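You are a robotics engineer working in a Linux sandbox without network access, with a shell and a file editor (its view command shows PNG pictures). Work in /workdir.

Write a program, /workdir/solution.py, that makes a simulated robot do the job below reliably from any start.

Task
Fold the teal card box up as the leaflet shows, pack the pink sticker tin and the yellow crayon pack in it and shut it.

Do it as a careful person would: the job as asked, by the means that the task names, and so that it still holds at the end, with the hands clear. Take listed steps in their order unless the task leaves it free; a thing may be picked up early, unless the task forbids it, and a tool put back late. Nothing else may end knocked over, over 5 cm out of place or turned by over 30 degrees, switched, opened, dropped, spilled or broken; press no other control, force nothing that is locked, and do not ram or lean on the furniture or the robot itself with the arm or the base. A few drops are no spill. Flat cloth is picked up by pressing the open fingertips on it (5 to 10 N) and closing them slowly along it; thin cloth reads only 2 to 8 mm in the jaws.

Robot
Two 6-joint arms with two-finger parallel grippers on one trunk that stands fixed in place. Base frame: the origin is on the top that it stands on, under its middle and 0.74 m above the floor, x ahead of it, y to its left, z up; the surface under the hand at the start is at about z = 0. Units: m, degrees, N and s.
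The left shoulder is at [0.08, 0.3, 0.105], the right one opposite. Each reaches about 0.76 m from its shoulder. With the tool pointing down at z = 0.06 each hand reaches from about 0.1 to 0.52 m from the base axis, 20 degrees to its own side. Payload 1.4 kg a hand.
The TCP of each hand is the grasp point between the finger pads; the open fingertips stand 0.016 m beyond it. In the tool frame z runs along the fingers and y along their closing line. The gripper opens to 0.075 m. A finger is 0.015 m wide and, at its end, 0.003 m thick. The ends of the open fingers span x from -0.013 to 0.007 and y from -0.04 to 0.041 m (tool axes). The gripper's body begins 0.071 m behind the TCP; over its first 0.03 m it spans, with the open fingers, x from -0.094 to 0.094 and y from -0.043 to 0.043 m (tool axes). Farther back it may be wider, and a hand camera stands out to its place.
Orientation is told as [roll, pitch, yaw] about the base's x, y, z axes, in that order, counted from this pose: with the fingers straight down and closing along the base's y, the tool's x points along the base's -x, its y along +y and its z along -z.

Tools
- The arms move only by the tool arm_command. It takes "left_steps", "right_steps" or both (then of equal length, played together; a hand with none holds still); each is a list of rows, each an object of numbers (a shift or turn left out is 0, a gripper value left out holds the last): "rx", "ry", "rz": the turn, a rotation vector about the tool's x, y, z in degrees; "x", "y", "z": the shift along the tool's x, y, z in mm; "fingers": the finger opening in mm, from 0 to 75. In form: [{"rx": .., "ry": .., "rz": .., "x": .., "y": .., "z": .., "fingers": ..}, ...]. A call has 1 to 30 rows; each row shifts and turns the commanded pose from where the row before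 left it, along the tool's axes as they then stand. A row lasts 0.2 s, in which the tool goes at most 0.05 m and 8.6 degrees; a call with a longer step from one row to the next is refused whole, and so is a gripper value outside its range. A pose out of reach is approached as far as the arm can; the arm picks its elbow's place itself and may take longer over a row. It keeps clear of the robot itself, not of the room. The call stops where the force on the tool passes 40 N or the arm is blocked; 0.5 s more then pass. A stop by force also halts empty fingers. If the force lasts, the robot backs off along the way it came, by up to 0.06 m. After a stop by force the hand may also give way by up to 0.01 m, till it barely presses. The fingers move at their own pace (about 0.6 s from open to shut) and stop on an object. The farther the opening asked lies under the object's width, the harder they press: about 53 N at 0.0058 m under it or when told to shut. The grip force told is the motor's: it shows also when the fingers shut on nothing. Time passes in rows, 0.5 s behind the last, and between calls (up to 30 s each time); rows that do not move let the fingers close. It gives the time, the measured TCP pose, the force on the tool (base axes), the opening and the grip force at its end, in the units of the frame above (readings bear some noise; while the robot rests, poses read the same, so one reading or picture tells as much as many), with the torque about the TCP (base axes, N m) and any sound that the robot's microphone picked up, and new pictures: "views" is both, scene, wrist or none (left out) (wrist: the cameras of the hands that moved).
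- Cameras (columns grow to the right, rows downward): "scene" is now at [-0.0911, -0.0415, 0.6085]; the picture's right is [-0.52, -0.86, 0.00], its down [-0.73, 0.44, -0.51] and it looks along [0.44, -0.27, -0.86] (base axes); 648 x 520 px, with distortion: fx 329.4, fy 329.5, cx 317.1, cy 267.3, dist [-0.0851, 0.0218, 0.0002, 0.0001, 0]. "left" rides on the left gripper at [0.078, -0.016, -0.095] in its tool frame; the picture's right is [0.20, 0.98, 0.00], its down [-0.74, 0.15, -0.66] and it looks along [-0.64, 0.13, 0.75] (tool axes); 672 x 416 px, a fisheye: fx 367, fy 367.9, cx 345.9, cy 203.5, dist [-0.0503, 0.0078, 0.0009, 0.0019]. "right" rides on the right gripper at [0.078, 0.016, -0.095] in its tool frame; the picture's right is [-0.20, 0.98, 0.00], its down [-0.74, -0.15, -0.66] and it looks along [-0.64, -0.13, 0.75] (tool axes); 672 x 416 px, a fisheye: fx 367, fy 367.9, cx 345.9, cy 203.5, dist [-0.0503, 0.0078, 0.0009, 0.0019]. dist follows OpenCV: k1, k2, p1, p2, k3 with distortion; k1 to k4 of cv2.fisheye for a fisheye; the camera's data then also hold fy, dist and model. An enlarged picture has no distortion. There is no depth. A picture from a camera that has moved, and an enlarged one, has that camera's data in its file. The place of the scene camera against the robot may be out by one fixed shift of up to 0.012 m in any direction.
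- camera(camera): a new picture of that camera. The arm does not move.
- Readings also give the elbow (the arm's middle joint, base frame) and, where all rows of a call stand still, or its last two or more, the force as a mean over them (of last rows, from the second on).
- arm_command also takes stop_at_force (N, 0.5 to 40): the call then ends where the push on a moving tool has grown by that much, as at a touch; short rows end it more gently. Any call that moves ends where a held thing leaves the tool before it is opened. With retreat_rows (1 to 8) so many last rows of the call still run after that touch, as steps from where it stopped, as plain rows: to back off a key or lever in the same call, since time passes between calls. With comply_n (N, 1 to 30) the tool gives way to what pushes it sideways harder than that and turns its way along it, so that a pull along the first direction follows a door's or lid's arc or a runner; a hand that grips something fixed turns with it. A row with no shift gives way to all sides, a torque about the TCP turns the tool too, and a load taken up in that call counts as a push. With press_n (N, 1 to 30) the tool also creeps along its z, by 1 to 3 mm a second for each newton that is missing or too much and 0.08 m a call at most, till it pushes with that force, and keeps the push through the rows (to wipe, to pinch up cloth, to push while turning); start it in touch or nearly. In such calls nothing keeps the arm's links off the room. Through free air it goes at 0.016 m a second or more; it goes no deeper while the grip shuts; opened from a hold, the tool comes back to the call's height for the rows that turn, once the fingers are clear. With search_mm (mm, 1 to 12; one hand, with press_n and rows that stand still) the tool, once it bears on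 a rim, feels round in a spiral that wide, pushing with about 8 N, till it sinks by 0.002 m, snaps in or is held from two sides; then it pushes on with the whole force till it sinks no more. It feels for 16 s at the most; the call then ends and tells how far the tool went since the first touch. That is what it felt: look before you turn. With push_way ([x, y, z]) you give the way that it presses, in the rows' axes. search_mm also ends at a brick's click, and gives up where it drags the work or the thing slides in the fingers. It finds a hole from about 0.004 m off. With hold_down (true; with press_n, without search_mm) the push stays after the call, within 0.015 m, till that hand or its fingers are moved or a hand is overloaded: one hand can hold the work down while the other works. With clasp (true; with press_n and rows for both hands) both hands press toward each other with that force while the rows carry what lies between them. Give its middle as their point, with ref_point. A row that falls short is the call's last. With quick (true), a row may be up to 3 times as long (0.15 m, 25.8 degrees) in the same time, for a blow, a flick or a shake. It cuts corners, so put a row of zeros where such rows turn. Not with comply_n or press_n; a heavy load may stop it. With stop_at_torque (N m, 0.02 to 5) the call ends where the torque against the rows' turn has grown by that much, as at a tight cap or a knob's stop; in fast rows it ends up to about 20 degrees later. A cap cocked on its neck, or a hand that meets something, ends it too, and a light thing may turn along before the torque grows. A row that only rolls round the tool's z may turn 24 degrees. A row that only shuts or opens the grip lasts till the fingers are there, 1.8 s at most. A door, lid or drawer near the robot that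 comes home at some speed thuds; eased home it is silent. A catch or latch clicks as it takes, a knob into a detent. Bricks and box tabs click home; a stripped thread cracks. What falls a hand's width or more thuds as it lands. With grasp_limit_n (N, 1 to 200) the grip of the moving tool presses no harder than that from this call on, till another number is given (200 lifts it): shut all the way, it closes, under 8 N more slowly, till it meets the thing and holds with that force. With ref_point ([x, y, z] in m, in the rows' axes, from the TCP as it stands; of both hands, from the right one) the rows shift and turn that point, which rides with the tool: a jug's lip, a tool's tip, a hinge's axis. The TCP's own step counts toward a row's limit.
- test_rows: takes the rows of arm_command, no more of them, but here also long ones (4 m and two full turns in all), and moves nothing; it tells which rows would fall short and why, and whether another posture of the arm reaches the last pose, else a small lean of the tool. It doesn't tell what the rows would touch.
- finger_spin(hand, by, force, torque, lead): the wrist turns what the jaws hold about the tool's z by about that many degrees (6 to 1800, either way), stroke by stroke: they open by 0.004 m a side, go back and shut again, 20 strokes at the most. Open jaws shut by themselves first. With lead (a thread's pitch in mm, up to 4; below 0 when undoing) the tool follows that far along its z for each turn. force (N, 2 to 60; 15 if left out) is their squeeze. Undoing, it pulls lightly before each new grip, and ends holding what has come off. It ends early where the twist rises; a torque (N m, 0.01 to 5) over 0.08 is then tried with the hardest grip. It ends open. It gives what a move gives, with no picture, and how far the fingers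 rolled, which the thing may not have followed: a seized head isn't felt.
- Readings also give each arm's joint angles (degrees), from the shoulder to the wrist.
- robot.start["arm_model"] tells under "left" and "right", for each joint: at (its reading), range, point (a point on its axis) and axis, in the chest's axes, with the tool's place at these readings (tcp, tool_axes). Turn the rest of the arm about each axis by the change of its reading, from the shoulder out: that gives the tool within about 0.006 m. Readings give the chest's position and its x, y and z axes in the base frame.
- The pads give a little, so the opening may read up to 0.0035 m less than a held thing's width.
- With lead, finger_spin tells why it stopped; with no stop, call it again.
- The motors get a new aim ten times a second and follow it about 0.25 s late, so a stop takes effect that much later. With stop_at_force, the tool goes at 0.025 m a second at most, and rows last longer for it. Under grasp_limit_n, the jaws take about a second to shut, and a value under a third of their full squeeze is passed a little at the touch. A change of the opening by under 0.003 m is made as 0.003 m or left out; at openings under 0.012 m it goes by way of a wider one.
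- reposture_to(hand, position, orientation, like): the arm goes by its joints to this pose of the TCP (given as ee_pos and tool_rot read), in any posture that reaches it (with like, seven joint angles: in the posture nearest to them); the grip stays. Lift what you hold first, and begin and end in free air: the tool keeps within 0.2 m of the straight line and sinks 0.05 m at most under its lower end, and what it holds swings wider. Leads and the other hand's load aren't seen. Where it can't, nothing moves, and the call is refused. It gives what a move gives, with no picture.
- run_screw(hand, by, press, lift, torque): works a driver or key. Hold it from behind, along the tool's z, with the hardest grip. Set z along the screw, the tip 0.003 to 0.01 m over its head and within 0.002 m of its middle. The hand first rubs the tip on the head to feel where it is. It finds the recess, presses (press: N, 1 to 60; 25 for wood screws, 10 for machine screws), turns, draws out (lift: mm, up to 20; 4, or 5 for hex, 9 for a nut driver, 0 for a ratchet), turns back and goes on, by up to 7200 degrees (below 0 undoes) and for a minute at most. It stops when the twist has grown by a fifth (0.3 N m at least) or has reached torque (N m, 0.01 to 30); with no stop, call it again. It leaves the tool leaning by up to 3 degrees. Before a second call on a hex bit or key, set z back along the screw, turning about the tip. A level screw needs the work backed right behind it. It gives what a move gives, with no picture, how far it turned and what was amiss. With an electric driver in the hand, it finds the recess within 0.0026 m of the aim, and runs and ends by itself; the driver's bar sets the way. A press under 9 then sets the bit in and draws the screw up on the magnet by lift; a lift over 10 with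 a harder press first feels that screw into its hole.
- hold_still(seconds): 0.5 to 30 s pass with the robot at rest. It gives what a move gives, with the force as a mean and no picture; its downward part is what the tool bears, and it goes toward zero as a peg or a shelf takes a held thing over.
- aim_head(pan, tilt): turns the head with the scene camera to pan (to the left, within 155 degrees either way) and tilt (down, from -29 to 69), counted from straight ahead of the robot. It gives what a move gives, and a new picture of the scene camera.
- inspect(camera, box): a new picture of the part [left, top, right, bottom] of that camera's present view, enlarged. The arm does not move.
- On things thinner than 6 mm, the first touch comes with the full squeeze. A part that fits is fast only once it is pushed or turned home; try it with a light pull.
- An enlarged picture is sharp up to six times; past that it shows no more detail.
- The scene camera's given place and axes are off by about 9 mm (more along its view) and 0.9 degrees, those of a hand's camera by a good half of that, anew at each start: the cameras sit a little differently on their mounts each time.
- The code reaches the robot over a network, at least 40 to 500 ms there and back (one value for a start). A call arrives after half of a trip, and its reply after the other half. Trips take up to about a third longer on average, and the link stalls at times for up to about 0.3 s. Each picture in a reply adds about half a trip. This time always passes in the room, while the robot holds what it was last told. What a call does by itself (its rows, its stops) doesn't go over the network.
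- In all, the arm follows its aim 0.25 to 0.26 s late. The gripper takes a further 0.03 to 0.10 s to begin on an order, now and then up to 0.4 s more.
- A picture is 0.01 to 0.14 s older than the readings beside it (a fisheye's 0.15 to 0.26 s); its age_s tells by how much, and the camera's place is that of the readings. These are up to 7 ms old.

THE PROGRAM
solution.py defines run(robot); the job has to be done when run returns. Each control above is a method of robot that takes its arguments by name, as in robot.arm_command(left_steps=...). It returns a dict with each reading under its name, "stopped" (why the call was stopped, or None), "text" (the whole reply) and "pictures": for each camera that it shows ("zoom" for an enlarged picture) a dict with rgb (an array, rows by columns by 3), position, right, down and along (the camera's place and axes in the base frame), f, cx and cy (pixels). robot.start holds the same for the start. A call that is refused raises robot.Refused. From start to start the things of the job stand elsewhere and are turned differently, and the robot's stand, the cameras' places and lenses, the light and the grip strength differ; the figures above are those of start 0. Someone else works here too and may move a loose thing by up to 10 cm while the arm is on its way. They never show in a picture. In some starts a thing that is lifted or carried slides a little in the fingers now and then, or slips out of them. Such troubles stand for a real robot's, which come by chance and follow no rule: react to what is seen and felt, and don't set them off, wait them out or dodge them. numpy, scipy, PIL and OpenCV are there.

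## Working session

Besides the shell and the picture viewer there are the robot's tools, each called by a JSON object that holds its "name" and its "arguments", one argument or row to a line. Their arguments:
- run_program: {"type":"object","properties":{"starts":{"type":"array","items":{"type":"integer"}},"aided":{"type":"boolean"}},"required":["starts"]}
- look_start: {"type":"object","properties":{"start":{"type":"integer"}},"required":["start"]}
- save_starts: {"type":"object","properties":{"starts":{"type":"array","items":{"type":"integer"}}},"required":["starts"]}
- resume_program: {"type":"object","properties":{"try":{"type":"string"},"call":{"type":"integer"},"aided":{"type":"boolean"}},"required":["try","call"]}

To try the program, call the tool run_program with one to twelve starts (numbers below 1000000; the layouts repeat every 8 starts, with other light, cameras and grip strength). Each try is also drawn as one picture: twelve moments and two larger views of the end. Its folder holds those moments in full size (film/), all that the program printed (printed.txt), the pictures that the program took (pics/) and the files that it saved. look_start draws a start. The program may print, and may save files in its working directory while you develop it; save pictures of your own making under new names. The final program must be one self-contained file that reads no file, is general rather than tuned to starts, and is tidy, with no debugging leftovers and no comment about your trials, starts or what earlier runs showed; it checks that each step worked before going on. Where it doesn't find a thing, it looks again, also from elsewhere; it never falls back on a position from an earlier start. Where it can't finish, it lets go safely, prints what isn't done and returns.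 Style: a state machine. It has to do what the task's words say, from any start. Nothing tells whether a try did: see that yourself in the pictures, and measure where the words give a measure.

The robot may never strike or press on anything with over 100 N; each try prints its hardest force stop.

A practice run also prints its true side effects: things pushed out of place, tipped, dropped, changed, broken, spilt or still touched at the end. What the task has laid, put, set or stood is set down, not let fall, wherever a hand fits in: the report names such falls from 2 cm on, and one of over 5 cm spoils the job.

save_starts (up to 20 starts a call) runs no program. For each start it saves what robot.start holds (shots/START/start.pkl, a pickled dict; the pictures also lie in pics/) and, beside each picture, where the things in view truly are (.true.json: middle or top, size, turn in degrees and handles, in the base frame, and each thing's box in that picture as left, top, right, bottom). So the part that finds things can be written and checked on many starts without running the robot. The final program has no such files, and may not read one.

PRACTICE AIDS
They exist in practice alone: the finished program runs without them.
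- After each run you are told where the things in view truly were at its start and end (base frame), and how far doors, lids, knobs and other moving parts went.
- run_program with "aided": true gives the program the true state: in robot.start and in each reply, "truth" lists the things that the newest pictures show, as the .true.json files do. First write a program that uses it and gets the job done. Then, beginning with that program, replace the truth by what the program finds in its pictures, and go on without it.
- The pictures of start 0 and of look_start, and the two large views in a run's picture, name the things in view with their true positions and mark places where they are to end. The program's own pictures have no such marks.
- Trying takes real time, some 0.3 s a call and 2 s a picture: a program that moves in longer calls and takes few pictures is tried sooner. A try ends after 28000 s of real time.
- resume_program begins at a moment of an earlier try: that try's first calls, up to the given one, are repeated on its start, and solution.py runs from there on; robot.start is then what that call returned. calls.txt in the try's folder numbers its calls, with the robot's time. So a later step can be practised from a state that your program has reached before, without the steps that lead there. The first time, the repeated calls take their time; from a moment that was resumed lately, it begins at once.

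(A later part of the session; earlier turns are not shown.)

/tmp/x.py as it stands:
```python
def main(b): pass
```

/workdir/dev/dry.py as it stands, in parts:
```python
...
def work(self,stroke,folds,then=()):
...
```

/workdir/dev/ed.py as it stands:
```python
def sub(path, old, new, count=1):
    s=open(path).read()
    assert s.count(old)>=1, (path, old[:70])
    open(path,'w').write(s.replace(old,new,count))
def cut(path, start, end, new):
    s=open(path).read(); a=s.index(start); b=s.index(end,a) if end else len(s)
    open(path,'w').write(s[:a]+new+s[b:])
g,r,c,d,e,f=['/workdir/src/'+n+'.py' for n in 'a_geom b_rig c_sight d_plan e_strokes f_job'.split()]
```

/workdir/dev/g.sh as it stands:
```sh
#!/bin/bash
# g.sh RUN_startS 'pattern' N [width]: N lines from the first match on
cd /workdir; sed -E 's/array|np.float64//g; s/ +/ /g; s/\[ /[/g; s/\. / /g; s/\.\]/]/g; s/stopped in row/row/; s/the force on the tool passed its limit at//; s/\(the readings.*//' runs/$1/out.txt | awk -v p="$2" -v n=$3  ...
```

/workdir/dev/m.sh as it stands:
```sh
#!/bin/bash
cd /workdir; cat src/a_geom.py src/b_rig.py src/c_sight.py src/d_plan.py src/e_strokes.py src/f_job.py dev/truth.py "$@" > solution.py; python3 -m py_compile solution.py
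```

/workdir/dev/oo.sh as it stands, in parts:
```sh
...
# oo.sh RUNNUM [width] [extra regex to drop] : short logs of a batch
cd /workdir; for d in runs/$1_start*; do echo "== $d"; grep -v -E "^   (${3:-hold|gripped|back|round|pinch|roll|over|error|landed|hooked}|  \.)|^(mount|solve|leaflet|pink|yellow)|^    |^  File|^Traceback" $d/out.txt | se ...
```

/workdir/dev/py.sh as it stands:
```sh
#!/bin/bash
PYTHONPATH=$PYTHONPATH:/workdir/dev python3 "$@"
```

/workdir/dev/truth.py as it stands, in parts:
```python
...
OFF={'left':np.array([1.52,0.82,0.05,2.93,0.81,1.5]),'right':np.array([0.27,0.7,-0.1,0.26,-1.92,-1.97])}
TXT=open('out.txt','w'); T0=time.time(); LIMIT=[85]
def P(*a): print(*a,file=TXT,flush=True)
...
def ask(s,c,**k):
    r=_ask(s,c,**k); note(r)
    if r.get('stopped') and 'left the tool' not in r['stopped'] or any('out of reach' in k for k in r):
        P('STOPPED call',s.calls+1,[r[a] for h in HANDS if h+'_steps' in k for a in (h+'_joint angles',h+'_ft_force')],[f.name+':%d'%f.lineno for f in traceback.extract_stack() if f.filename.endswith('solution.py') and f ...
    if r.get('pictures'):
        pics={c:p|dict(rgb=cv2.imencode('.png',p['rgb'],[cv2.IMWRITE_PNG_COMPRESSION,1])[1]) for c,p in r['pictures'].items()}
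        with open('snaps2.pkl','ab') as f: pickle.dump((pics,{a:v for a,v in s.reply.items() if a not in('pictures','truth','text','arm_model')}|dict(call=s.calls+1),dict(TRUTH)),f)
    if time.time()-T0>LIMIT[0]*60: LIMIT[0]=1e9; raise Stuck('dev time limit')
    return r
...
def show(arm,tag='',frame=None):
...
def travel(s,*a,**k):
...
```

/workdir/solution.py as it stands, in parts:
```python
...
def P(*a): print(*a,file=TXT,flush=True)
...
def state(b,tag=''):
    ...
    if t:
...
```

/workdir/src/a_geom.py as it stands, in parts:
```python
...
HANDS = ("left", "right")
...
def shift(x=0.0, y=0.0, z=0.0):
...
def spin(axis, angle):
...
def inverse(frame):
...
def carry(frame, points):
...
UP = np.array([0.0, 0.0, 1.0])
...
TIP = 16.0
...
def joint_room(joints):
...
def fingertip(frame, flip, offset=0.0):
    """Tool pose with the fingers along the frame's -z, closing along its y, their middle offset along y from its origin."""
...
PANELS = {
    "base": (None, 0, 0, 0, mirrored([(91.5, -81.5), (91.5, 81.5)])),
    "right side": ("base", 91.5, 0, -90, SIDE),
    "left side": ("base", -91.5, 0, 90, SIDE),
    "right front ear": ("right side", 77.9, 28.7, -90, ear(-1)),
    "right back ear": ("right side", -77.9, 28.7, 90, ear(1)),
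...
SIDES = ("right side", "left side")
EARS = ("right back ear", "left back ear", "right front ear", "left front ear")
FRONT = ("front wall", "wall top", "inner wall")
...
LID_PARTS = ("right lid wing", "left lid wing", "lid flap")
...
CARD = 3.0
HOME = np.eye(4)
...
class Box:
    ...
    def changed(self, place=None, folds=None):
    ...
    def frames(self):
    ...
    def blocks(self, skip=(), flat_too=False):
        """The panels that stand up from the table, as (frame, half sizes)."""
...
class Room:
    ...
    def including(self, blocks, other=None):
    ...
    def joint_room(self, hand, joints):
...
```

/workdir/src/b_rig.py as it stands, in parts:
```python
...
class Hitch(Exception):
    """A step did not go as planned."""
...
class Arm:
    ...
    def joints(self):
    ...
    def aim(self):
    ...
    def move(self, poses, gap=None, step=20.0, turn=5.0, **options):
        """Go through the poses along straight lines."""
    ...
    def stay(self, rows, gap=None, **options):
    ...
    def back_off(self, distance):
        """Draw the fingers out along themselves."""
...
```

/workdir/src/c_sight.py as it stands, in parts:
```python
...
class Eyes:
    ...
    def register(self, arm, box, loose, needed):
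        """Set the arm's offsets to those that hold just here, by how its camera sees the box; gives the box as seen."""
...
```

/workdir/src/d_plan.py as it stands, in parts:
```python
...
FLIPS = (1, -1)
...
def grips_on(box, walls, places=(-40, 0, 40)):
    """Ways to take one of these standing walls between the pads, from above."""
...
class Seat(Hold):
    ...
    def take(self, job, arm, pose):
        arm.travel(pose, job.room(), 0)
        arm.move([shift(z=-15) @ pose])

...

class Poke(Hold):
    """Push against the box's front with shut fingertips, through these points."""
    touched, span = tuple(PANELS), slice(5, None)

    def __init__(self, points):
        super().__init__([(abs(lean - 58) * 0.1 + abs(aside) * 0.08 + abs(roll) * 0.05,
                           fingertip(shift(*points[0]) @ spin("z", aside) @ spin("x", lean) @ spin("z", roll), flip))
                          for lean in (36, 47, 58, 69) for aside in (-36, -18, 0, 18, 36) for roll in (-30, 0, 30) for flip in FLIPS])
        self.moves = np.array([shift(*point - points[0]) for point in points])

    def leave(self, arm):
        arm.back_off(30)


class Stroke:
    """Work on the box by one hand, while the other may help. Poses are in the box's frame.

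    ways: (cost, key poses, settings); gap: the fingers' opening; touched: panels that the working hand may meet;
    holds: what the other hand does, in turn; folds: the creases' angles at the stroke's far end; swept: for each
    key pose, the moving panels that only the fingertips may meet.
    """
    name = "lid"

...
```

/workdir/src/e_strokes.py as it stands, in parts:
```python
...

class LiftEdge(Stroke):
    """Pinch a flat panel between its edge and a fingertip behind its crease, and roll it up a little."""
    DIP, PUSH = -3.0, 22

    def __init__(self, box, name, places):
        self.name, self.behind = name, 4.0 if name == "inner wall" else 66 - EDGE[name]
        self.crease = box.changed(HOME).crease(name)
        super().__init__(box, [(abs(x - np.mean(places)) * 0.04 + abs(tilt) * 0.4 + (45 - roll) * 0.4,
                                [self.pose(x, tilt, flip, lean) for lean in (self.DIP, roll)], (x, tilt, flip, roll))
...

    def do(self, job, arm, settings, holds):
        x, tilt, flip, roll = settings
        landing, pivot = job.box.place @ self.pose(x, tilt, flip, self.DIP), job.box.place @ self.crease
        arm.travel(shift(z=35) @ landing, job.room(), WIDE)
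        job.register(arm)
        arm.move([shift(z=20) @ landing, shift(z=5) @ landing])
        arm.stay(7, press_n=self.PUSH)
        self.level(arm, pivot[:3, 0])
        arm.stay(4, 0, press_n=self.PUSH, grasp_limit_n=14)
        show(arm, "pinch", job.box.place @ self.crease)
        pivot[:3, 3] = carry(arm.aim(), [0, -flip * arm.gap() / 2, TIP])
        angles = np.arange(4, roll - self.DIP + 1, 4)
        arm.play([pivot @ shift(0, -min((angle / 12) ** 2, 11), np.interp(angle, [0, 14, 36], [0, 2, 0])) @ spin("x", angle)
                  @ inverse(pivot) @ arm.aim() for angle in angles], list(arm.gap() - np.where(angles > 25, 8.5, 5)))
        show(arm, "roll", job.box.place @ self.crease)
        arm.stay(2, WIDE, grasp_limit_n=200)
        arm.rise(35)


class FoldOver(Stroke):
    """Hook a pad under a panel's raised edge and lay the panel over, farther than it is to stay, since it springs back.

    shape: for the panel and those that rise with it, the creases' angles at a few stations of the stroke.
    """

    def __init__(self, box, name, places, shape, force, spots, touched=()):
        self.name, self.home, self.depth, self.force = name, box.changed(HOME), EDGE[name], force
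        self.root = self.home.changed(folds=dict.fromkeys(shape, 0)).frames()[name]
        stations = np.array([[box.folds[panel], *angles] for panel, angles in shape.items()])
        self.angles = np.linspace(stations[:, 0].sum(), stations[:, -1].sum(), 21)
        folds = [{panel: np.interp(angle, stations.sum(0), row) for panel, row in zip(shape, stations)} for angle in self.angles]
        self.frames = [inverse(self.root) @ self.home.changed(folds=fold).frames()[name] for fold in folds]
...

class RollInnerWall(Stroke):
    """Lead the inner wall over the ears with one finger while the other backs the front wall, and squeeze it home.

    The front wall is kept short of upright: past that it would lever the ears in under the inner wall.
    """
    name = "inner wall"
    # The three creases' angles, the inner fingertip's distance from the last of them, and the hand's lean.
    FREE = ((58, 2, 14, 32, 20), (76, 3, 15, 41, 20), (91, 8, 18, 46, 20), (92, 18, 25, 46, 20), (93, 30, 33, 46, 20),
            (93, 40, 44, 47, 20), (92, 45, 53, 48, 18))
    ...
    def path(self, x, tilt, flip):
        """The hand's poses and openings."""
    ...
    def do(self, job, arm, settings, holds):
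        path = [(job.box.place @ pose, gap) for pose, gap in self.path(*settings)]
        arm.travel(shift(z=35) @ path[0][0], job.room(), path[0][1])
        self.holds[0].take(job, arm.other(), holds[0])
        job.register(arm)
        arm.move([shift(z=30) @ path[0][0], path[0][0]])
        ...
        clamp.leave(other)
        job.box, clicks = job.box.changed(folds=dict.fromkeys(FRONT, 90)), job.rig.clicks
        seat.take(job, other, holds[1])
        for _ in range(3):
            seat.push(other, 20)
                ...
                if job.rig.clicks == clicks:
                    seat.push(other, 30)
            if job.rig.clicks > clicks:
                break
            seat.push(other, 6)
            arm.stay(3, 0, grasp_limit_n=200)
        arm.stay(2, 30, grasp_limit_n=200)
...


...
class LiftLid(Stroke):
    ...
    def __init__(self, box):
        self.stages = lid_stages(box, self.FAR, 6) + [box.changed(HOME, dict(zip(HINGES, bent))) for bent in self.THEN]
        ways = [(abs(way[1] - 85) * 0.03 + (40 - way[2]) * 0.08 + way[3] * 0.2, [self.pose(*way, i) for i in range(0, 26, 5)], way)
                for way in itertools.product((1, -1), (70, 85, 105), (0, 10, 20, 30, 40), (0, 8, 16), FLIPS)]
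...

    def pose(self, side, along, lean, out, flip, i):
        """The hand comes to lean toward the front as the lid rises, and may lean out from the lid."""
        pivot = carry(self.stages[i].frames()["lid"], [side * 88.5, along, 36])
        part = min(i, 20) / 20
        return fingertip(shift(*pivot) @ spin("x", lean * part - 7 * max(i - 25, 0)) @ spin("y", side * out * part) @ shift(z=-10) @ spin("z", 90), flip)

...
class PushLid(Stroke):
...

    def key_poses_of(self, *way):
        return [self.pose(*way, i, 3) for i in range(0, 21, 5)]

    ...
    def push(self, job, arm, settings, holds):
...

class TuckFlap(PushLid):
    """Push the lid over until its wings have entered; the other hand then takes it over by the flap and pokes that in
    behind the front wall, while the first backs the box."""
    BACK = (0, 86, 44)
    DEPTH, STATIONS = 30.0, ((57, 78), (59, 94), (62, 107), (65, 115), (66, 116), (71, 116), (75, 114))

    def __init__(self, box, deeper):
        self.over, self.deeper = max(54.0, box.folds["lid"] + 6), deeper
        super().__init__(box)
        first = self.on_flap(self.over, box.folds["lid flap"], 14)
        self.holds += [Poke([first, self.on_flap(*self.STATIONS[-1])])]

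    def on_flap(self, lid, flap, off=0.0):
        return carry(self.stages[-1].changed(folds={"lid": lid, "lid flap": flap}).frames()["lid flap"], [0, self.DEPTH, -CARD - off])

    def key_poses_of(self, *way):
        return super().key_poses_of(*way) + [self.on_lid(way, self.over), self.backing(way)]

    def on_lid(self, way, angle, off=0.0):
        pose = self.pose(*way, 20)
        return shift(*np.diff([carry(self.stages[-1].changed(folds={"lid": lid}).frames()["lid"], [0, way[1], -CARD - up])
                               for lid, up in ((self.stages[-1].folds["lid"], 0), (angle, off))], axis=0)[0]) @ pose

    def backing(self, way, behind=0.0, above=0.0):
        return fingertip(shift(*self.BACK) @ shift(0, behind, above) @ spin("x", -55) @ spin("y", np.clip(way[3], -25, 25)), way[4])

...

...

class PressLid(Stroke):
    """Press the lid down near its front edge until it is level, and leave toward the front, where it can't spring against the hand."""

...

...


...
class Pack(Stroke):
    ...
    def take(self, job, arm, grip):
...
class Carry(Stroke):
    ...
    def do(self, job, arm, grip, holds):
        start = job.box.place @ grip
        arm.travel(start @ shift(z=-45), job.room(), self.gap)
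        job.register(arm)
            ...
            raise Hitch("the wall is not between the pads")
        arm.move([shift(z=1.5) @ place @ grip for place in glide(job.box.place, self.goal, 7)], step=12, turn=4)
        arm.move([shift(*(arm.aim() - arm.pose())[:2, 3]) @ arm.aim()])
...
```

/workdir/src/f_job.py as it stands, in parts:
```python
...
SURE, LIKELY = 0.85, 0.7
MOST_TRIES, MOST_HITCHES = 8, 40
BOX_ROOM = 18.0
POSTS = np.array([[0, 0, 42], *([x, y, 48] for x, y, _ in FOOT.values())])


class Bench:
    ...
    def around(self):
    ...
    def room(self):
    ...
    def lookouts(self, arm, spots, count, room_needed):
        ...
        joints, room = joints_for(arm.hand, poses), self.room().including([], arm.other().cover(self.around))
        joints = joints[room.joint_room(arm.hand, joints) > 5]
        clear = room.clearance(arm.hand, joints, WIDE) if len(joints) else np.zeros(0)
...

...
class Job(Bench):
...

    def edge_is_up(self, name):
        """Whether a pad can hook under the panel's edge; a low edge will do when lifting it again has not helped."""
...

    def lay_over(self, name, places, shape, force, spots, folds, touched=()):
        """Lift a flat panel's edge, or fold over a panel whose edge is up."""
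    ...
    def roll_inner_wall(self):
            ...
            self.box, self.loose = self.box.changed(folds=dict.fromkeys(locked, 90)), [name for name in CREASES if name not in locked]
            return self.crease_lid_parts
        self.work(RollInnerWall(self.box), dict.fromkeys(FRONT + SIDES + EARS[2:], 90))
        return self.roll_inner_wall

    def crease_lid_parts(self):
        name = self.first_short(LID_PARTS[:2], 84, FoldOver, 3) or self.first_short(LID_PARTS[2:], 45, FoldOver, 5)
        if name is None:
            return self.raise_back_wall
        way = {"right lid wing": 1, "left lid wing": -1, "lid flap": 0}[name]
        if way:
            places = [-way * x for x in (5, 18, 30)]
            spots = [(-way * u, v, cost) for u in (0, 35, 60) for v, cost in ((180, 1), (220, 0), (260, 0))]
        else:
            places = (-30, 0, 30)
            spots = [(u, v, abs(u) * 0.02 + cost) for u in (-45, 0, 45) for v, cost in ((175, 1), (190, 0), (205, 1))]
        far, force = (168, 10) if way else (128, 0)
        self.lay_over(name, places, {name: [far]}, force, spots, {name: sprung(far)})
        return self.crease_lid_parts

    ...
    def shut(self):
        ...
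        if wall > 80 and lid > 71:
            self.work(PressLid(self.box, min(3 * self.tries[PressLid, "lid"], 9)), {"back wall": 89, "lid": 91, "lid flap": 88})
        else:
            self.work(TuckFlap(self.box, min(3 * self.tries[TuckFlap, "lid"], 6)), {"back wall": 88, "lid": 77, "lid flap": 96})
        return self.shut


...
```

```bash
cd /workdir; PYTHONPATH=dev python3 - <<'EOF'
from ed import *
# Seat: room of the hoped box
sub(d,'''        arm.travel(pose, job.room(), 0)
        arm.move([shift(z=-15) @ pose])''','''        arm.travel(pose, job.around.including(job.hoped.blocks()), 0)
        arm.move([shift(z=-15) @ pose])''')
sub(e,'''        job.box, clicks = job.box.changed(folds=dict.fromkeys(FRONT, 90)), job.rig.clicks
        seat.take(job, other, holds[1])
''','''        seat.take(job, other, holds[1])
''')
sub(e,'''        path = [(job.box.place @ pose, gap) for pose, gap in self.path(*settings)]
        arm.travel(shift(z=35) @ path[0][0]''','''        path, clicks = [(job.box.place @ pose, gap) for pose, gap in self.path(*settings)], job.rig.clicks
        arm.travel(shift(z=35) @ path[0][0]''')
sub(e,'''            seat.push(other, 30)
        arm.back_off(60)
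''','''            seat.push(other, 30)
        if job.rig.clicks > clicks:
            job.box = job.hoped
        arm.back_off(60)
''')
# Straighten
sub(e,'''class RollInnerWall(Stroke):''','''class Straighten(Stroke):
    """Take a wall that leans out between the pads, and stand it upright."""

    def __init__(self, box, name, places, angle):
        self.name = name
        grips = zip(grips_on(box, [name], places), grips_on(box.changed(folds={name: angle}), [name], places))
        super().__init__(box, [(cost, [start @ shift(z=-40), start, end], (start, end)) for (cost, start), (_, end) in grips], 36.0, (name,))

    def do(self, job, arm, settings, holds):
        start, end = job.box.place @ np.array(settings)
        grip_wall(job, arm, start, self.gap)
        arm.move([end], turn=4)
        show(arm, "upright")
        arm.stay(2, self.gap, grasp_limit_n=200)
        arm.back_off(45)


class RollInnerWall(Stroke):''')
sub(e,'''class LiftEdge(Stroke):''','''def grip_wall(job, arm, pose, gap):
    arm.travel(pose @ shift(z=-45), job.room(), gap)
    job.register(arm)
    arm.move([pose @ shift(z=-40), pose])
    arm.stay(3, 0, grasp_limit_n=20)
    show(arm, "gripped")
    if arm.gap() > 8:
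        raise Hitch("the wall is not between the pads")


class LiftEdge(Stroke):''')
cut(e,'''        start = job.box.place @ grip
        arm.travel(start @ shift(z=-45), job.room(), self.gap)''','''        arm.move([shift(z=1.5) @ place @ grip''','''        grip_wall(job, arm, job.box.place @ grip, self.gap)
''')
# LiftLid: the wing is set upright again at the end
sub(e,'''[self.pose(*way, i) for i in range(0, 26, 5)], way)''','''[self.pose(*way, i) for i in (*range(0, 26, 5), 28)], way)''')
sub(e,'''        """The hand comes to lean toward the front as the lid rises, and may lean out from the lid."""
        pivot = carry(self.stages[i].frames()["lid"], [side * 88.5, along, 36])
        part = min(i, 20) / 20
        return fingertip(shift(*pivot) @ spin("x", lean * part - 7 * max(i - 25, 0)) @ spin("y", side * out * part) @ shift(z=-10) @ spin("z", 90), flip)''',
'''        """The hand comes to lean toward the front as the lid rises. It may lean out from the lid, but leaves the wing upright."""
        pivot = carry(self.stages[i].frames()["lid"], [side * 88.5, along, 36])
        lean, out = np.interp(i, [0, 20, 25, 28], [0, lean, lean, lean - 21]), np.interp(i, [0, 20, 25, 28], [0, out, out, -5])
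        return fingertip(shift(*pivot) @ spin("x", lean) @ spin("y", side * out) @ shift(z=-10) @ spin("z", 90), flip)''')
# Poke with an open hand
cut(d,'class Poke(Hold):','class Stroke:','''class Poke(Hold):
    """Reach for the box's front with one finger over the other; the lower one goes through these points."""
    gap, touched, span = 50.0, tuple(PANELS), slice(5, None)

    def __init__(self, points):
        super().__init__([(abs(lean - 58) * 0.1 + abs(aside) * 0.08 + abs(roll) * 0.08,
                           fingertip(shift(*points[0]) @ spin("z", aside) @ spin("x", lean) @ spin("z", roll), flip, self.gap / 2))
                          for lean in (36, 47, 58, 69) for aside in (-36, -18, 0, 18, 36) for roll in (-30, 0, 30) for flip in FLIPS
                          if aside * roll <= 0])
        self.moves = np.array([shift(*point - points[0]) for point in points])

    def leave(self, arm):
        arm.back_off(30)


''')
cut(e,'class TuckFlap(PushLid):','    def key_poses_of(self, *way):\n        return super()','''class TuckFlap(PushLid):
    """Push the lid over until its wings have entered. The other hand then takes it over, one finger on the lid and one
    on the flap, and leads that in behind the front wall, while the first backs the box."""
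    BACK = (0, 86, 44)
    # The lid's and the flap's angles, and the lower finger's distance from the crease between them.
    STATIONS = ((57, 78, 30), (59, 94, 30), (62, 107, 30), (66, 113, 30), (71, 113, 29), (76, 110, 24), (81, 104, 15))

    def __init__(self, box, deeper):
        self.over, self.deeper = max(54.0, box.folds["lid"] + 6), deeper
        super().__init__(box)
        self.holds[0].moves = np.array([HOME, shift(0, -45, 25)])
        self.holds += [Poke([self.on_flap(self.over, box.folds["lid flap"], 30, 14), self.on_flap(*self.STATIONS[-1]) - 14 * UP])]

    def on_flap(self, lid, flap, depth, off=0.0):
        return carry(self.stages[-1].changed(folds={"lid": lid, "lid flap": flap}).frames()["lid flap"], [0, depth, -CARD / 2 - off])

    def astride(self, pose, lid, flap, depth, off=0.0):
        """The pose, so turned, and the opening that put the lower finger on the flap and the upper one on the lid."""
        point, closing = self.on_flap(lid, flap, depth, off), pose[:3, 1] * np.sign(pose[2, 1])
        cover = self.stages[-1].changed(folds={"lid": lid}).frames()["lid"]
        gap = min((carry(inverse(cover), point)[2] + CARD / 2) / -(closing @ cover[:3, 2]), Poke.gap) if off == 0 else Poke.gap
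        return shift(*point + closing * gap / 2 - carry(pose, [0, 0, TIP])) @ pose, gap

''')
cut(e,'''    def do(self, job, arm, settings, holds):
        other = arm.other()
        self.push(job, arm, settings, holds)''','class PressLid(Stroke):','''    def do(self, job, arm, settings, holds):
        other, poke, flap = arm.other(), inverse(job.box.place) @ holds[1], self.box.folds["lid flap"]
        self.push(job, arm, settings, holds)
        place, back = job.box.place, job.box.place[:3, 1]
        self.holds[0].leave(other)
        job.box = self.stages[-1].changed(place, {"lid": self.over})
        other.move([shift(*-45 * back) @ other.aim()])
        arm.move([place @ self.on_lid(settings, self.over)], step=8)
        show(arm, "over")
        other.travel(place @ self.astride(poke, self.over, flap, 30, 22)[0], job.room(), Poke.gap)
        other.move([place @ self.astride(poke, self.over + 2, flap + 8, 30, 1)[0]], step=8)
        show(other, "taken")
        arm.move([place @ pose for pose in (self.on_lid(settings, self.over, 18), self.backing(settings, 16, 40), self.backing(settings, 16),
                                            self.backing(settings, -3))], step=15)
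        show(arm, "backing")
        bias, given, backing = np.zeros(3), 0.0, arm.pose()
        for lid, flap, depth in self.STATIONS:
            pose, gap = self.astride(poke, max(lid, self.over + 2), flap, depth)
            goal = shift(*(self.deeper - 3) * back) @ place @ pose
            other.move([shift(*bias) @ goal], gap, step=6)
            given = (arm.pose() - backing)[:3, 3] @ back
            bias += (goal - other.pose())[:3, 3] + given * back
            show(other, "poke %d %d given %.1f" % (lid, flap, given))
        other.move([shift(*(given - 11) * back) @ goal], step=5)
        show(other, "eased")
        other.move([shift(*(given - 37) * back + 10 * UP) @ goal], step=8)
        show(other, "left")
        arm.move([place @ self.backing(settings, 20, 5), place @ self.pose(*settings, 0, 22)])


''')
sub(f,"MOST_TRIES, MOST_HITCHES = 8, 40","MOST_TRIES, MOST_HITCHES = 10, 40")
sub(f,'''            return self.crease_lid_parts
        self.work(RollInnerWall(self.box), dict.fromkeys(FRONT + SIDES + EARS[2:], 90))
''','''            return self.crease_lid_parts
        if name := self.leaning(SIDES, 86, (RollInnerWall, "inner wall")):
            self.work(Straighten(self.box, name, (-30, 0, 30), 94), {name: 89})
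        else:
            self.work(RollInnerWall(self.box), dict.fromkeys(FRONT + SIDES + EARS[2:], 90))
''')
sub(f,'''    def edge_is_up(self, name):''','''    def leaning(self, names, angle, stroke):
        """The first of these walls that leans too far out for the stroke; it is stood up about once for each try of that."""
        return next((name for name in names if self.box.folds[name] < angle and self.tries[Straighten, name] < 2 + self.tries[stroke]), None)

    def edge_is_up(self, name):''')
sub(f,'''        way = {"right lid wing": 1, "left lid wing": -1, "lid flap": 0}[name]
        if way:
            places = [-way * x for x in (5, 18, 30)]
            spots''','''        way = {"right lid wing": 1, "left lid wing": -1, "lid flap": 0}[name]
        if way:
            spots''')
sub(f,'''            places = (-30, 0, 30)
            spots = [(u, v, abs(u)''','''            spots = [(u, v, abs(u)''')
sub(f,'''(168, 10) if way else (128, 0)
        self.lay_over(name, places, {name: [far]}''','''(168, 10) if way else (114, 0)
        self.lay_over(name, GRIP_PLACES[name], {name: [far]}''')
sub(f,'''BOX_ROOM = 18.0
''','''BOX_ROOM = 18.0
GRIP_PLACES = dict(zip(LID_PARTS, ((-5, -18, -30), (5, 18, 30), (-30, 0, 30))))
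''')
sub(f,'''"lid flap": 88})
        else:''','''"lid flap": 88})
        elif name := self.leaning(LID_PARTS[:2], 84, (TuckFlap, "lid")):
            self.work(Straighten(self.box, name, GRIP_PLACES[name], 104), {name: 89})
        else:''')
sub(f,'''{"back wall": 88, "lid": 77, "lid flap": 96}''','''{"back wall": 88, "lid": 80, "lid flap": 96}''')
sub(f,"joints = joints[room.joint_room(arm.hand, joints) > 5]","joints = joints[(room.joint_room(arm.hand, joints) > 5) & (np.abs(joints[:, 0]) < 112)]")
sub('dev/truth.py',"LIMIT=[85]","LIMIT=[62]")
sub('dev/truth.py',"[r[a] for h in HANDS if h+'_steps' in k for a in (h+'_joint angles',h+'_ft_force')]","[r[a] for h in HANDS if h+'_steps' in k or 'other arm' in str(r.get('text')) for a in (h+'_joint angles',h+'_ft_force')]")
EOF
cat dev/dryall.sh; cat dev/dry.py
```

```text
#!/bin/bash
# dryall.sh SEED [layouts]
cd /workdir; seed=$1; shift; for l in ${@:-0 1 2 3 4 5 6 7}; do echo $l; done | OMP_NUM_THREADS=1 OPENBLAS_NUM_THREADS=1 xargs -P2 -I{} sh -c "dev/py.sh dev/dry.py 060_start{} - $seed > /tmp/dry_{}.txt 2>&1"
for l in ${@:-0 1 2 3 4 5 6 7}; do tr -d '\n' < /tmp/dry_$l.txt | sed -E "s/060_start/L/; s/LiftEdge/LE/g; s/FoldOver/FO/g; s/TurnEar/TE/g; s/Carry lid/C/g; s/Drag lid/D/g; s/ (side|ear|wall)//g; s/RollInnerWall inner/RIW/g; s/Lid lid/Lid/g; s/Flap lid/Flap/; s/ (pink sticker|yellow crayon)//g; s/lid wing/w/g; s/\.[0-9]//g; s/, 'play:[0-9]*'//g; s/; +/;/g; s/  +/ /g; s/WARN //g; s/[]['\"]//g" | cut -c1-1100; echo; done
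# kinematic dry run of the whole state machine on a layout: dry.py RUN STATE [seed]
from v import *
import solution as S, glob
run=sys.argv[1]; n=int(sys.argv[2]) if sys.argv[2]!='-' else min(int(f.split('_')[-1][:-4]) for f in glob.glob('/workdir/runs/%s/state_*.pkl'%run))
seed=int(sys.argv[3]) if len(sys.argv)>3 else 0; rng=np.random.default_rng(seed)
b,SN=fake(run,n); r0=[s for s in SN if s[2].get('call',0)<=n][-1][2]; scene=[s for s in SN if s[0]=='scene' and s[2].get('call',0)<=n][-1]
b.rig.reply=r0; b.eyes.whole=view_of(b,scene); b.rig.reply=dict(r0)
if not b.packed and b.loose==CREASES:
    T={}
    for s in SN[:8]: T.update(s[3])
    b.items={k:planar(T[k]['centre'][0]*1000,T[k]['centre'][1]*1000,T[k]['yaw']) for k in ITEMS}
del SN
OUT=[]
def PP(*a):
    s=' '.join(map(str,a))
    if s.startswith('--'): OUT.append(' '.join(s.split('(')[0].split('call')[0].split('[')[0].split()[1:]).replace('right','r').replace('left','l'))
    elif s.startswith('SLIDE'): OUT.append('=>%d,%d'%tuple(a[2][:2]+a[3][:2]))
    elif s.startswith('MOVE'):
        if a[1] is not None: OUT.append('->%d,%d,%d'%tuple(a[1]))
    elif 'HITCH' in s or 'WARN' in s or 'no way' in s: OUT.append('\n  !'+s+'\n')
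S.P=PP; S.show=lambda *a,**k:None; S.compare=S.show; S.print=S.show
S.TRUTH.update({k:dict(centre=0,yaw=0) for k in ITEMS})
def setpose(h,pose):
    r=b.rig.reply; r[h+'_ee_pos']=pose[:3,3]/1000; r[h+'_tool_rot']=Rotation.from_matrix(pose[:3,:3]@DOWN[:3,:3]).as_euler('xyz',degrees=True)
for arm in b.rig.arms.values(): arm.command=arm.reading()
def ask(control,**k):
    rig=b.rig
    if control=='arm_command':
        for h in HANDS:
            if h+'_steps' in k:
                arm=rig.arms[h]; pose=arm.reading(); J=[]
                for row in k[h+'_steps']:
                    pose=pose@twist(np.array([row[q] for q in ROW_KEYS])); J.append(joints_for(h,pose))
                    if 'fingers' in row: rig.reply[h+'_finger_gap']=row['fingers']/1000
                J=np.array(J); setpose(h,pose); o=arm.other(); room=b.around
                if 'press_n' in k: rig.clicks+=1
                cov=room.covers(h,J+arm.offsets,arm.gap()); rd=cov[:,1]
                w=dict(joint=joint_room(J).min(),arms=arms_apart(cov,room.covers(o.hand,o.joints(),o.gap())[0]).min()+5,
                       leaf=(Room(room.blocks[:4],None).distance(cov[:,0])-BALL_RADII).min()-3,mast=(np.hypot(rd[...,0]+MAST_LEAN*rd[...,2],rd[...,1])-MAST_ROOM-BALL_RADII).min()+4)
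                for q,val in w.items():
                    if val<0: PP('WARN',h,q,round(val,1),'j%d'%(1+np.minimum(J-JOINT_RANGE[:,0],JOINT_RANGE[:,1]-J).min(0).argmin()) if q=='joint' else '',[f.name+':%d'%f.lineno for f in traceback.extract_stack() if f.filename.endswith('solution.py')][-3:-1])
    return rig.reply
b.rig.ask=ask
def look(self):
    box=self.hoped or self.box
    if self.hoped and np.abs(self.hoped.place-self.box.place).max()>8: box=box.changed(box.place@planar(*rng.normal(0,[4,4,1.5])))
    self.box=box; self.park(); self.hoped,self.wary=None,[]
Bench.look=look; Bench.register=lambda *a,**k:None; Bench.locate=lambda s,name:s.items[name]
b.eyes.wrist=lambda arm:None; S.find_item=lambda v,name:(b.items[name],0); Pack.is_held=lambda s,a:True; LiftEdge.level=lambda *a:None
S.MOST_HITCHES=2; S.CHANCE=np.random.default_rng(seed)
LASTW=[]; _work=Bench.work
def work(self,stroke,folds,then=()):
    LASTW[:]=[*then,stroke]; _work(self,stroke,folds,then)
Bench.work=work
t0=time.time(); b.run(getattr(b,sys.argv[4]) if len(sys.argv)>4 else b.make_room)
print(run,'%ds'%(time.time()-t0),'; '.join(OUT))
if 'HITCH' in ''.join(OUT) and LASTW:
    pickle.dump((run,n,b.box.place,b.box.folds,b.items,b.packed,b.loose,LASTW),open('/tmp/dead_%s.pkl'%run[-1],'wb'))
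```

```bash
cd /workdir; dev/m.sh /tmp/x.py; time dev/dryall.sh 1
```

```text
L0 28s LE r 20 r;FO r 13 r;->280,40,-28;C 18 r;LE l 20 r;FO l 15 l;TE r back 16 l;TE l back 16 l;LE inner 19 l;TE r front 16 r;TE l front 16 r;FO inner 15 r;->305,67,-11;C 20 l;RIW 11 r;->289,36,22;C 20 l;LE r w 16 l;FO r w 17 l;->303,-23,-12;C 20 l;LE l w 15 l;FO l w 13 l;LE lid flap 18 l;FO lid flap 17 l;LiftLid 13 l;PushLid 7 l;Pack tin 7 r;Pack pack 9 r;TuckFlap 9 l;PressLid 20 r

L1 92s =>303,-367;Slide pack 14 r;=>220,-245;Slide tin 7 l;=>460,-305;Slide tin 14 r;=>460,-365;Slide tin 14 r;LE r 20 l;FO r 15 l;LE l 18 l;FO l 3 r;->201,105,12;C 20 l;TE r back 17 l;->245,15,22;C 20 l;TE l back 18 l;LE inner 19 r;TE r front 16 r;TE l front 16 r;FO inner 6 r;->248,144,1;C 20 l;RIW 10 r;->265,-28,16;C 18 l;LE r w 15 l;FO r w 16 l;->399,-121,57;C 18 r;LE l w 20 l;FO l w 17 r;LE lid flap 10 l;FO lid flap 14 l;->383,-70,81;C 20 r;LiftLid 13 r;->391,-83,54;C 20 r;PushLid 11 l;Pack tin 7 r;Pack pack 9 r;->276,-70,11;C 20 r;TuckFlap 9 l;PressLid 20 r

L2 90s =>249,-381;Slide pack 14 r;=>277,-287;Slide tin 13 r;=>279,-381;Slide pack 14 r;LE r 20 l;FO r 12 l;->296,53,34;C 18 l;LE l 20 l;FO l 17 r;TE r back 16 l;TE l back 16 l;LE inner 19 r;->255,33,26;C 20 l;TE r front 16 r;TE l front 16 r;->202,96,0;C 20 l;FO inner 15 r;->231,212,16;C 20 l;RIW 11 r;->264,-85,22;C 18 l;LE r w 19 l;FO r w 17 l;->407,-103,67;C 18 r;LE l w 20 l;FO l w 17 r;->395,-86,37;C 20 r;LE lid flap 16 r;FO lid flap 17 l;->391,-65,74;C 20 r;LiftLid 13 r;->385,-59,63;C 20 r;PushLid 11 l;Pack tin 7 r;Pack pack 9 r;->327,-47,13;C 18 r;TuckFlap 9 l;PressLid 20 r

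L3 85s =>270,-345;Slide pack 14 r;=>359,-228;Slide tin 7 r;=>419,-348;Slide tin 14 r;LE r 20 l;FO r 13 l;->245,1,42;C 20 l;LE l 20 l;FO l 18 r;TE r back 16 l;->270,-5,30;C 20 l;TE l back 17 l;LE inner 19 r;TE r front 13 r;TE l front 16 r;FO inner 6 r;->221,51,24;C 20 l;RIW 6 r;->270,36,20;C 20 l;LE r w 15 l;FO r w 17 l;->386,-117,54;C 18 r;LE l w 16 l;FO l w 14 r;LE lid flap 14 l;FO lid flap 14 l;->380,-103,95;C 20 r;LiftLid 13 l;->391,-127,52;C 20 r;PushLid 11 l;Pack tin 7 r;Pack pack 9 r;->325,-57,11;C 18 r;TuckFlap 9 l;PressLid 20 r

L4 51s =>315,-350;Slide pack 14 r;=>441,-279;Slide tin 14 r;=>471,-369;Slide tin 14 r;LE r 20 l;FO r 14 l;->251,-17,45;C 20 l;LE l 20 l;FO l 18 r;TE r back 16 l;->271,-26,33;C 20 r;TE l back 15 l;LE inner 19 r;TE r front 16 r;TE l front 16 r;->182,117,5;C 20 l;FO inner 11 r;->246,168,8;C 20 l;RIW 11 r;->329,-79,61;C 18 l;LE r w 20 r;FO r w 12 l;->340,-151,51;C 20 r;LE l w 7 r;FO l w 12 r;LE lid flap 6 l;FO lid flap 13 l;->205,-83,-11;C 20 r;LiftLid 12 l;PushLid 7 l;Pack tin 7 r;Pack pack 9 r;TuckFlap 8 l;PressLid 20 r

L5 25s =>72,-516;Slide tin 14 r;LE r 20 r;FO r 16 r;->235,15,27;C 16 r;LE l 18 l;FO l 12 r;TE r back 16 l;TE l back 7 l;LE inner 19 r;TE r front 16 r;TE l front 16 r;FO inner 6 r;RIW 6 r;->299,-56,23;C 20 r;LE r w 19 l;FO r w 18 l;->235,3,-25;C 20 r;LE l w 15 l;FO l w 12 l;LE lid flap 18 l;FO lid flap 17 l;LiftLid 14 l;PushLid 9 l;Pack tin 7 r;Pack pack 9 r;TuckFlap 11 l;PressLid 20 l

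L6 28s LE r 20 r;FO r 9 r;->278,112,-9;C 16 l;LE l 15 l;FO l 10 r;TE r back 13 l;->279,109,-18;C 20 l;TE l back 16 l;LE inner 19 l;TE r front 14 r;TE l front 16 r;FO inner 14 r;->275,114,-9;C 20 l;RIW 10 r;->279,69,24;C 20 l;LE r w 15 l;FO r w 16 l;->230,3,-21;C 20 l;LE l w 15 l;FO l w 8 l;LE lid flap 18 l;FO lid flap 17 l;LiftLid 14 l;PushLid 9 l;Pack tin 7 r;Pack pack 9 r;TuckFlap 11 l;PressLid 20 l

L7 52s LE r 19 r;FO r 7 l;->278,-277,50;C 20 r;LE l 14 r;FO l 12 r;->233,-158,38;C 20 r;TE r back 16 l;->243,-140,38;TE l back -12 None;!HITCH turn_ears no hand can reach;->235,-130,38;C 20 r;TE l back -4 r;LE inner 19 r;TE r front 7 r;TE l front 16 r;->140,-107,54;C 20 r;FO inner 12 r;->170,-103,84;C 20 l;RIW 9 r;->315,-236,53;C 20 r;LE r w 20 r;FO r w 17 l;->347,-241,40;C 20 r;LE l w 15 r;FO l w -3 r;LE lid flap 8 r;FO lid flap 14 l;->175,-75,18;C 15 r;LiftLid 3 l;->259,-224,17;C 20 r;PushLid 11 l;Pack tin 7 r;Pack pack 9 r;TuckFlap 6 l;PressLid 20 r

real	4m9.607s
user	7m33.016s
sys	0m1.272s
```

```bash
cd /workdir; cat > dev/multi.py <<'EOF'
# multi.py RUN:N:state[:stop] ... : build solution.py that resumes any of these
import sys,base64,subprocess
out='CASES=[\n'
for a in sys.argv[1:]:
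    run,n,st,*stop=a.split(':')
    t=[float(l.split()[1]) for l in open('/workdir/runs/%s/calls.txt'%run) if l.split() and l.split()[0]==n][0]
    out+='(%r,%r,%r,%r),\n'%(t,base64.b64encode(open('/workdir/runs/%s/state_%s.pkl'%(run,n),'rb').read()).decode(),st,stop[0] if stop else None)
out+=''']
_run=run
def run(robot):
    global STATE,main
    t,STATE,st,stop=min(CASES,key=lambda c:abs(c[0]-robot.start['time_s']))
    P('CASE',t,robot.start['time_s'],st,stop)
    def main(b):
        if stop: setattr(b,stop,lambda:None)
        b.run(getattr(b,st))
    _run(robot)
'''
open('/tmp/x_multi.py','w').write(out)
subprocess.run(['/workdir/dev/m.sh','/tmp/x_multi.py'])
EOF
for s in 17 22 18; do echo $s; grep -h "^-- \|STATE" runs/073_start$s/out.txt | sed -E 's/.*(STATE [0-9]+).*/\1/; s/^-- ([A-Za-z]+ [a-z ]+) .*/\1/' | tr '\n' ';' | cut -c1-2500 | tail -c 700; echo; done
```

```text
17
 back ear;STATE 266;LiftEdge inner wall;STATE 278;Carry lid;STATE 288;TurnEar right front ear;STATE 312;TurnEar left front ear;STATE 337;Carry lid;STATE 347;FoldOver inner wall;STATE 366;Carry lid;STATE 376;RollInnerWall inner wall;STATE 397;RollInnerWall inner wall;STATE 440;Carry lid;STATE 468;STATE 487;STATE 506;STATE 525;STATE 544;STATE 563;STATE 582;STATE 601;STATE 620;STATE 639;STATE 658;STATE 677;STATE 696;STATE 715;STATE 734;STATE 753;STATE 772;STATE 791;STATE 810;STATE 829;STATE 848;STATE 867;STATE 886;STATE 905;STATE 924;STATE 943;STATE 962;STATE 981;STATE 1000;STATE 1019;STATE 1038;STATE 1057;STATE 1076;STATE 1095;STATE 1114;STATE 1133;STATE 1152;STATE 1171;STATE 1190;STATE 1209;

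22
TATE 481;LiftEdge left lid wing;STATE 494;LiftEdge left lid wing;STATE 508;LiftEdge left lid wing;STATE 521;FoldOver left lid wing;STATE 542;LiftEdge lid flap;STATE 555;FoldOver lid flap;STATE 573;LiftLid lid;STATE 591;Carry lid;STATE 601;PushLid lid;STATE 615;Pack pink sticker tin;STATE 635;Pack yellow crayon pack;STATE 644;Pack yellow crayon pack;STATE 661;Pack yellow crayon pack;STATE 682;TuckFlap lid;STATE 713;TuckFlap lid;STATE 741;Carry lid;STATE 742;TuckFlap lid;STATE 770;TuckFlap lid;STATE 796;Carry lid;STATE 808;TuckFlap lid;STATE 836;Carry lid;STATE 847;Carry lid;STATE 848;TuckFlap lid;STATE 876;TuckFlap lid;STATE 904;TuckFlap lid;STATE 932;Carry lid;STATE 944;Carry lid;STATE 945;

18
 flap;STATE 588;FoldOver lid flap;STATE 606;Carry lid;STATE 617;LiftLid lid;STATE 626;LiftLid lid;STATE 635;LiftLid lid;STATE 655;LiftLid lid;STATE 673;Carry lid;STATE 685;PushLid lid;STATE 686;PushLid lid;STATE 687;PushLid lid;STATE 688;PushLid lid;STATE 689;PushLid lid;STATE 690;PushLid lid;STATE 699;PushLid lid;STATE 712;Pack pink sticker tin;STATE 729;Pack yellow crayon pack;STATE 747;Carry lid;STATE 758;TuckFlap lid;STATE 786;TuckFlap lid;STATE 814;TuckFlap lid;STATE 842;Carry lid;STATE 852;TuckFlap lid;STATE 882;Carry lid;STATE 894;TuckFlap lid;STATE 925;Carry lid;STATE 935;TuckFlap lid;STATE 965;Carry lid;STATE 975;TuckFlap lid;STATE 1010;Carry lid;STATE 1020;TuckFlap lid;STATE 1050;
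```

```bash
cd /workdir; dev/g.sh 073_start18 'STATE 685' 24 330; python3 dev/multi.py 073_start17:376:roll_inner_wall:crease_lid_parts 073_start22:682:shut 073_start18:758:shut
```

```text
 look 501 0.91 at [403 -114 56] err [0.5 -11 -2.3] | | STATE 685 31m
-- PushLid lid 12.9 left (0, (110.0), 88, -25, 1) [-0 -79] call 685
 no way left [124.7 104.5 323.2 390.2 410.4 332.3 184.9 182.9 318.6 164.6 318.2 166 320.4 315.1 313.6 111.8 20.8 81.7 50.7 29.7 20.6 16 17.4 176.9]
HITCH raise_back_wall no clear way for the left arm
 look 528 0.91 at [403 -114 56] err [0.4 -11 -2.3] | | STATE 686 31m
-- PushLid lid 8.0 left (0, (124.0), 88, -25, 1) [-0 -79] call 686
 no way left [124.7 104.5 323.2 390.2 422.1 344.2 195.1 193.8 330.3 176.2 330.1 177.9 332.2 326.8 325.4 125.4 20.9 84.2 58.7 27.8 28.1 12.6 5.2 184.6]
HITCH raise_back_wall no clear way for the left arm
 look 528 0.91 at [403 -114 56] err [0.4 -11 -2.3] | | STATE 687 31m
-- PushLid lid 8.7 left (0, (110.0), 88, -25, 1) [-0 -79] call 687
 no way left [124.7 104.5 323.2 390.2 410.4 332.3 184.9 182.9 318.6 164.6 318.2 166 320.4 315 313.6 111.8 20.8 81.7 50.7 29.8 20.6 16 17.4 176.9]
HITCH raise_back_wall no clear way for the left arm
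 look 528 0.91 at [403 -114 56] err [0.4 -11 -2.3] | | STATE 688 31m
MOVE None 2.1
-- PushLid lid 2.1 left (0, (110.0), 88, -25, 1) [0 -79] call 688
 no way left [124.7 104.5 323.2 390.2 410.4 332.3 184.9 182.9 318.6 164.5 318.2 166 320.4 315 313.6 111.8 20.8 81.7 50.8 29.8 20.6 15.9 17.4 176.9]
HITCH raise_back_wall no clear way for the left arm
 look 528 0.91 at [403 -114 56] err [0.4 -11 -2.3] | | STATE 689 32m
MOVE None 2.8
-- PushLid lid 2.8 left (0, (124.0), 88, -25, 1) [-0 -79] call 689
 no way left [124.7 104.5 323.2 390.2 422.1 344.2 195.1 193.8 330.3 176.2 330.1 177.9 332.2 326.8 325.4 125.4 20.9 84.2 58.7 27.8 28.1 12.6 5.2 184.6]
HITCH raise_back_wall no clear way for the left arm
 look 528 0.92 at [403 -114 56] err [0.4 -11 -2.3] | | STATE 690 32m
MOVE None 4.4
```

{"name": "resume_program", "arguments": {
  "try": "073_start17",
  "call": 376,
  "aided": true
}}

```text
start 17: the program ran to its end; ended at 1005 s after 61 calls; force stops 0; side effects: none; picture: runs/074_start17/film.png
truly, at the start (base frame, m): teal card box middle [0.189, 0.108, 0.002], turned 38.0 degrees; pink sticker tin middle [0.04, -0.155, 0.009], turned -18.0 degrees; teal card box inside top [0.188, 0.11, 0.003], turned 38.0 degrees; yellow crayon pack middle [0.303, -0.127, 0.008], turned 34.0 degrees; card box leaflet middle [0.497, 0.256, 0.133], turned -96.0 degrees; teal card box right side middle [0.284, 0.183, 0.002], turned to -0.0 degrees (shut 90.0, open 0.0); teal card box right back ear middle [0.217, 0.267, 0.002], turned to 0.0 degrees (shut 90.0, open 0.0); teal card box right front ear middle [0.35, 0.098, 0.002], turned to -0.0 degrees (shut 90.0, open 0.0); teal card box right lid wing middle [0.139, 0.349, 0.002], turned to 0.0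 degrees (shut 90.0, open 0.0); teal card box inner wall middle [0.297, -0.029, 0.002], turned to -0.0 degrees (shut 90.0, open 0.0); teal card box back wall middle [0.12, 0.195, 0.002], turned to -0.0 degrees (shut 90.0, open 0.0); teal card box front wall middle [0.257, 0.021, 0.002], turned to -0.0 degrees (shut 90.0, open 0.0); teal card box wall top middle [0.277, -0.004, 0.002], turned to -0.0 degrees (shut 90.0, open 0.0); teal card box left front ear middle [0.161, -0.051, 0.002], turned to -0.0 degrees (shut 90.0, open 0.0); teal card box lid middle [0.055, 0.278, 0.002], turned to -0.0 degrees (shut 90.0, open 0.0); teal card box left side middle [0.094, 0.034, 0.002], turned to 0.0 degrees (shut 90.0, open 0.0)
truly, at the end (base frame, m): teal card box middle [0.247, 0.12, 0.002], turned 0.0 degrees; pink sticker tin middle [0.441, -0.377, 0.009], turned -17.0 degrees; teal card box inside top [0.247, 0.121, 0.003], turned 0.0 degrees; yellow crayon pack middle [0.308, -0.368, 0.008], turned 34.0 degrees; teal card box lid middle [0.246, 0.336, 0.002], turned to 0.1 degrees (shut 90.0, open 0.0); teal card box lid flap middle [0.245, 0.437, 0.002], turned to 0.0 degrees (shut 90.0, open 0.0); teal card box right lid wing middle [0.355, 0.34, 0.002], turned to 0.3 degrees (shut 90.0, open 0.0); teal card box left lid wing middle [0.137, 0.338, 0.002], turned to 0.2 degrees (shut 90.0, open 0.0); teal card box back wall middle [0.247, 0.23, 0.002], turned to -0.2 degrees (shut 90.0, open 0.0); teal card box right back ear middle [0.308, 0.197, 0.03], turned to 91.8 degrees (shut 90.0, open 0.0); teal card box left back ear middle [0.185, 0.197, 0.031], turned to 91.4 degrees (shut 90.0, open 0.0); card box leaflet middle [0.498, 0.255, 0.133], turned -96.0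 degrees; teal card box right side middle [0.338, 0.12, 0.031], turned to 91.3 degrees (shut 90.0, open 0.0); teal card box left side middle [0.156, 0.119, 0.031], turned to 89.6 degrees (shut 90.0, open 0.0); teal card box wall top middle [0.248, 0.041, 0.059], turned to 92.8 degrees (shut 90.0, open 0.0); teal card box inner wall middle [0.248, 0.045, 0.031], turned to 86.5 degrees (shut 90.0, open 0.0)
truly, parts that move: teal card box right side turns from 90 (shut) to 0 (open) degrees: -0 at the start, -0 to 161.1 on the way, 91.3 at the end; teal card box right back ear turns from 90 (shut) to 0 (open) degrees: 0 at the start, -77.9 to 172 on the way, 91.8 at the end; teal card box right front ear turns from 90 (shut) to 0 (open) degrees: -0 at the start, -77.9 to 157.4 on the way, 89.6 at the end; teal card box right lid wing turns from 90 (shut) to 0 (open) degrees: 0 at the start, 0 to 0.3 on the way, 0.3 at the end; teal card box inner wall turns from 90 (shut) to 0 (open) degrees: -0 at the start, -0 to 113.8 on the way, 86.5 at the end; teal card box back wall turns from 90 (shut) to 0 (open) degrees: -0 at the start, -1.9 to 0.5 on the way, -0.2 at the end; teal card box front wall turns from 90 (shut) to 0 (open) degrees: -0 at the start, -0.2 to 90.5 on the way, 89.5 at the end; teal card box wall top turns from 90 (shut) to 0 (open) degrees: -0 at the start, -1.2 to 93.4 on the way, 92.8 at the end
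The box is folded, packed and shut.
```

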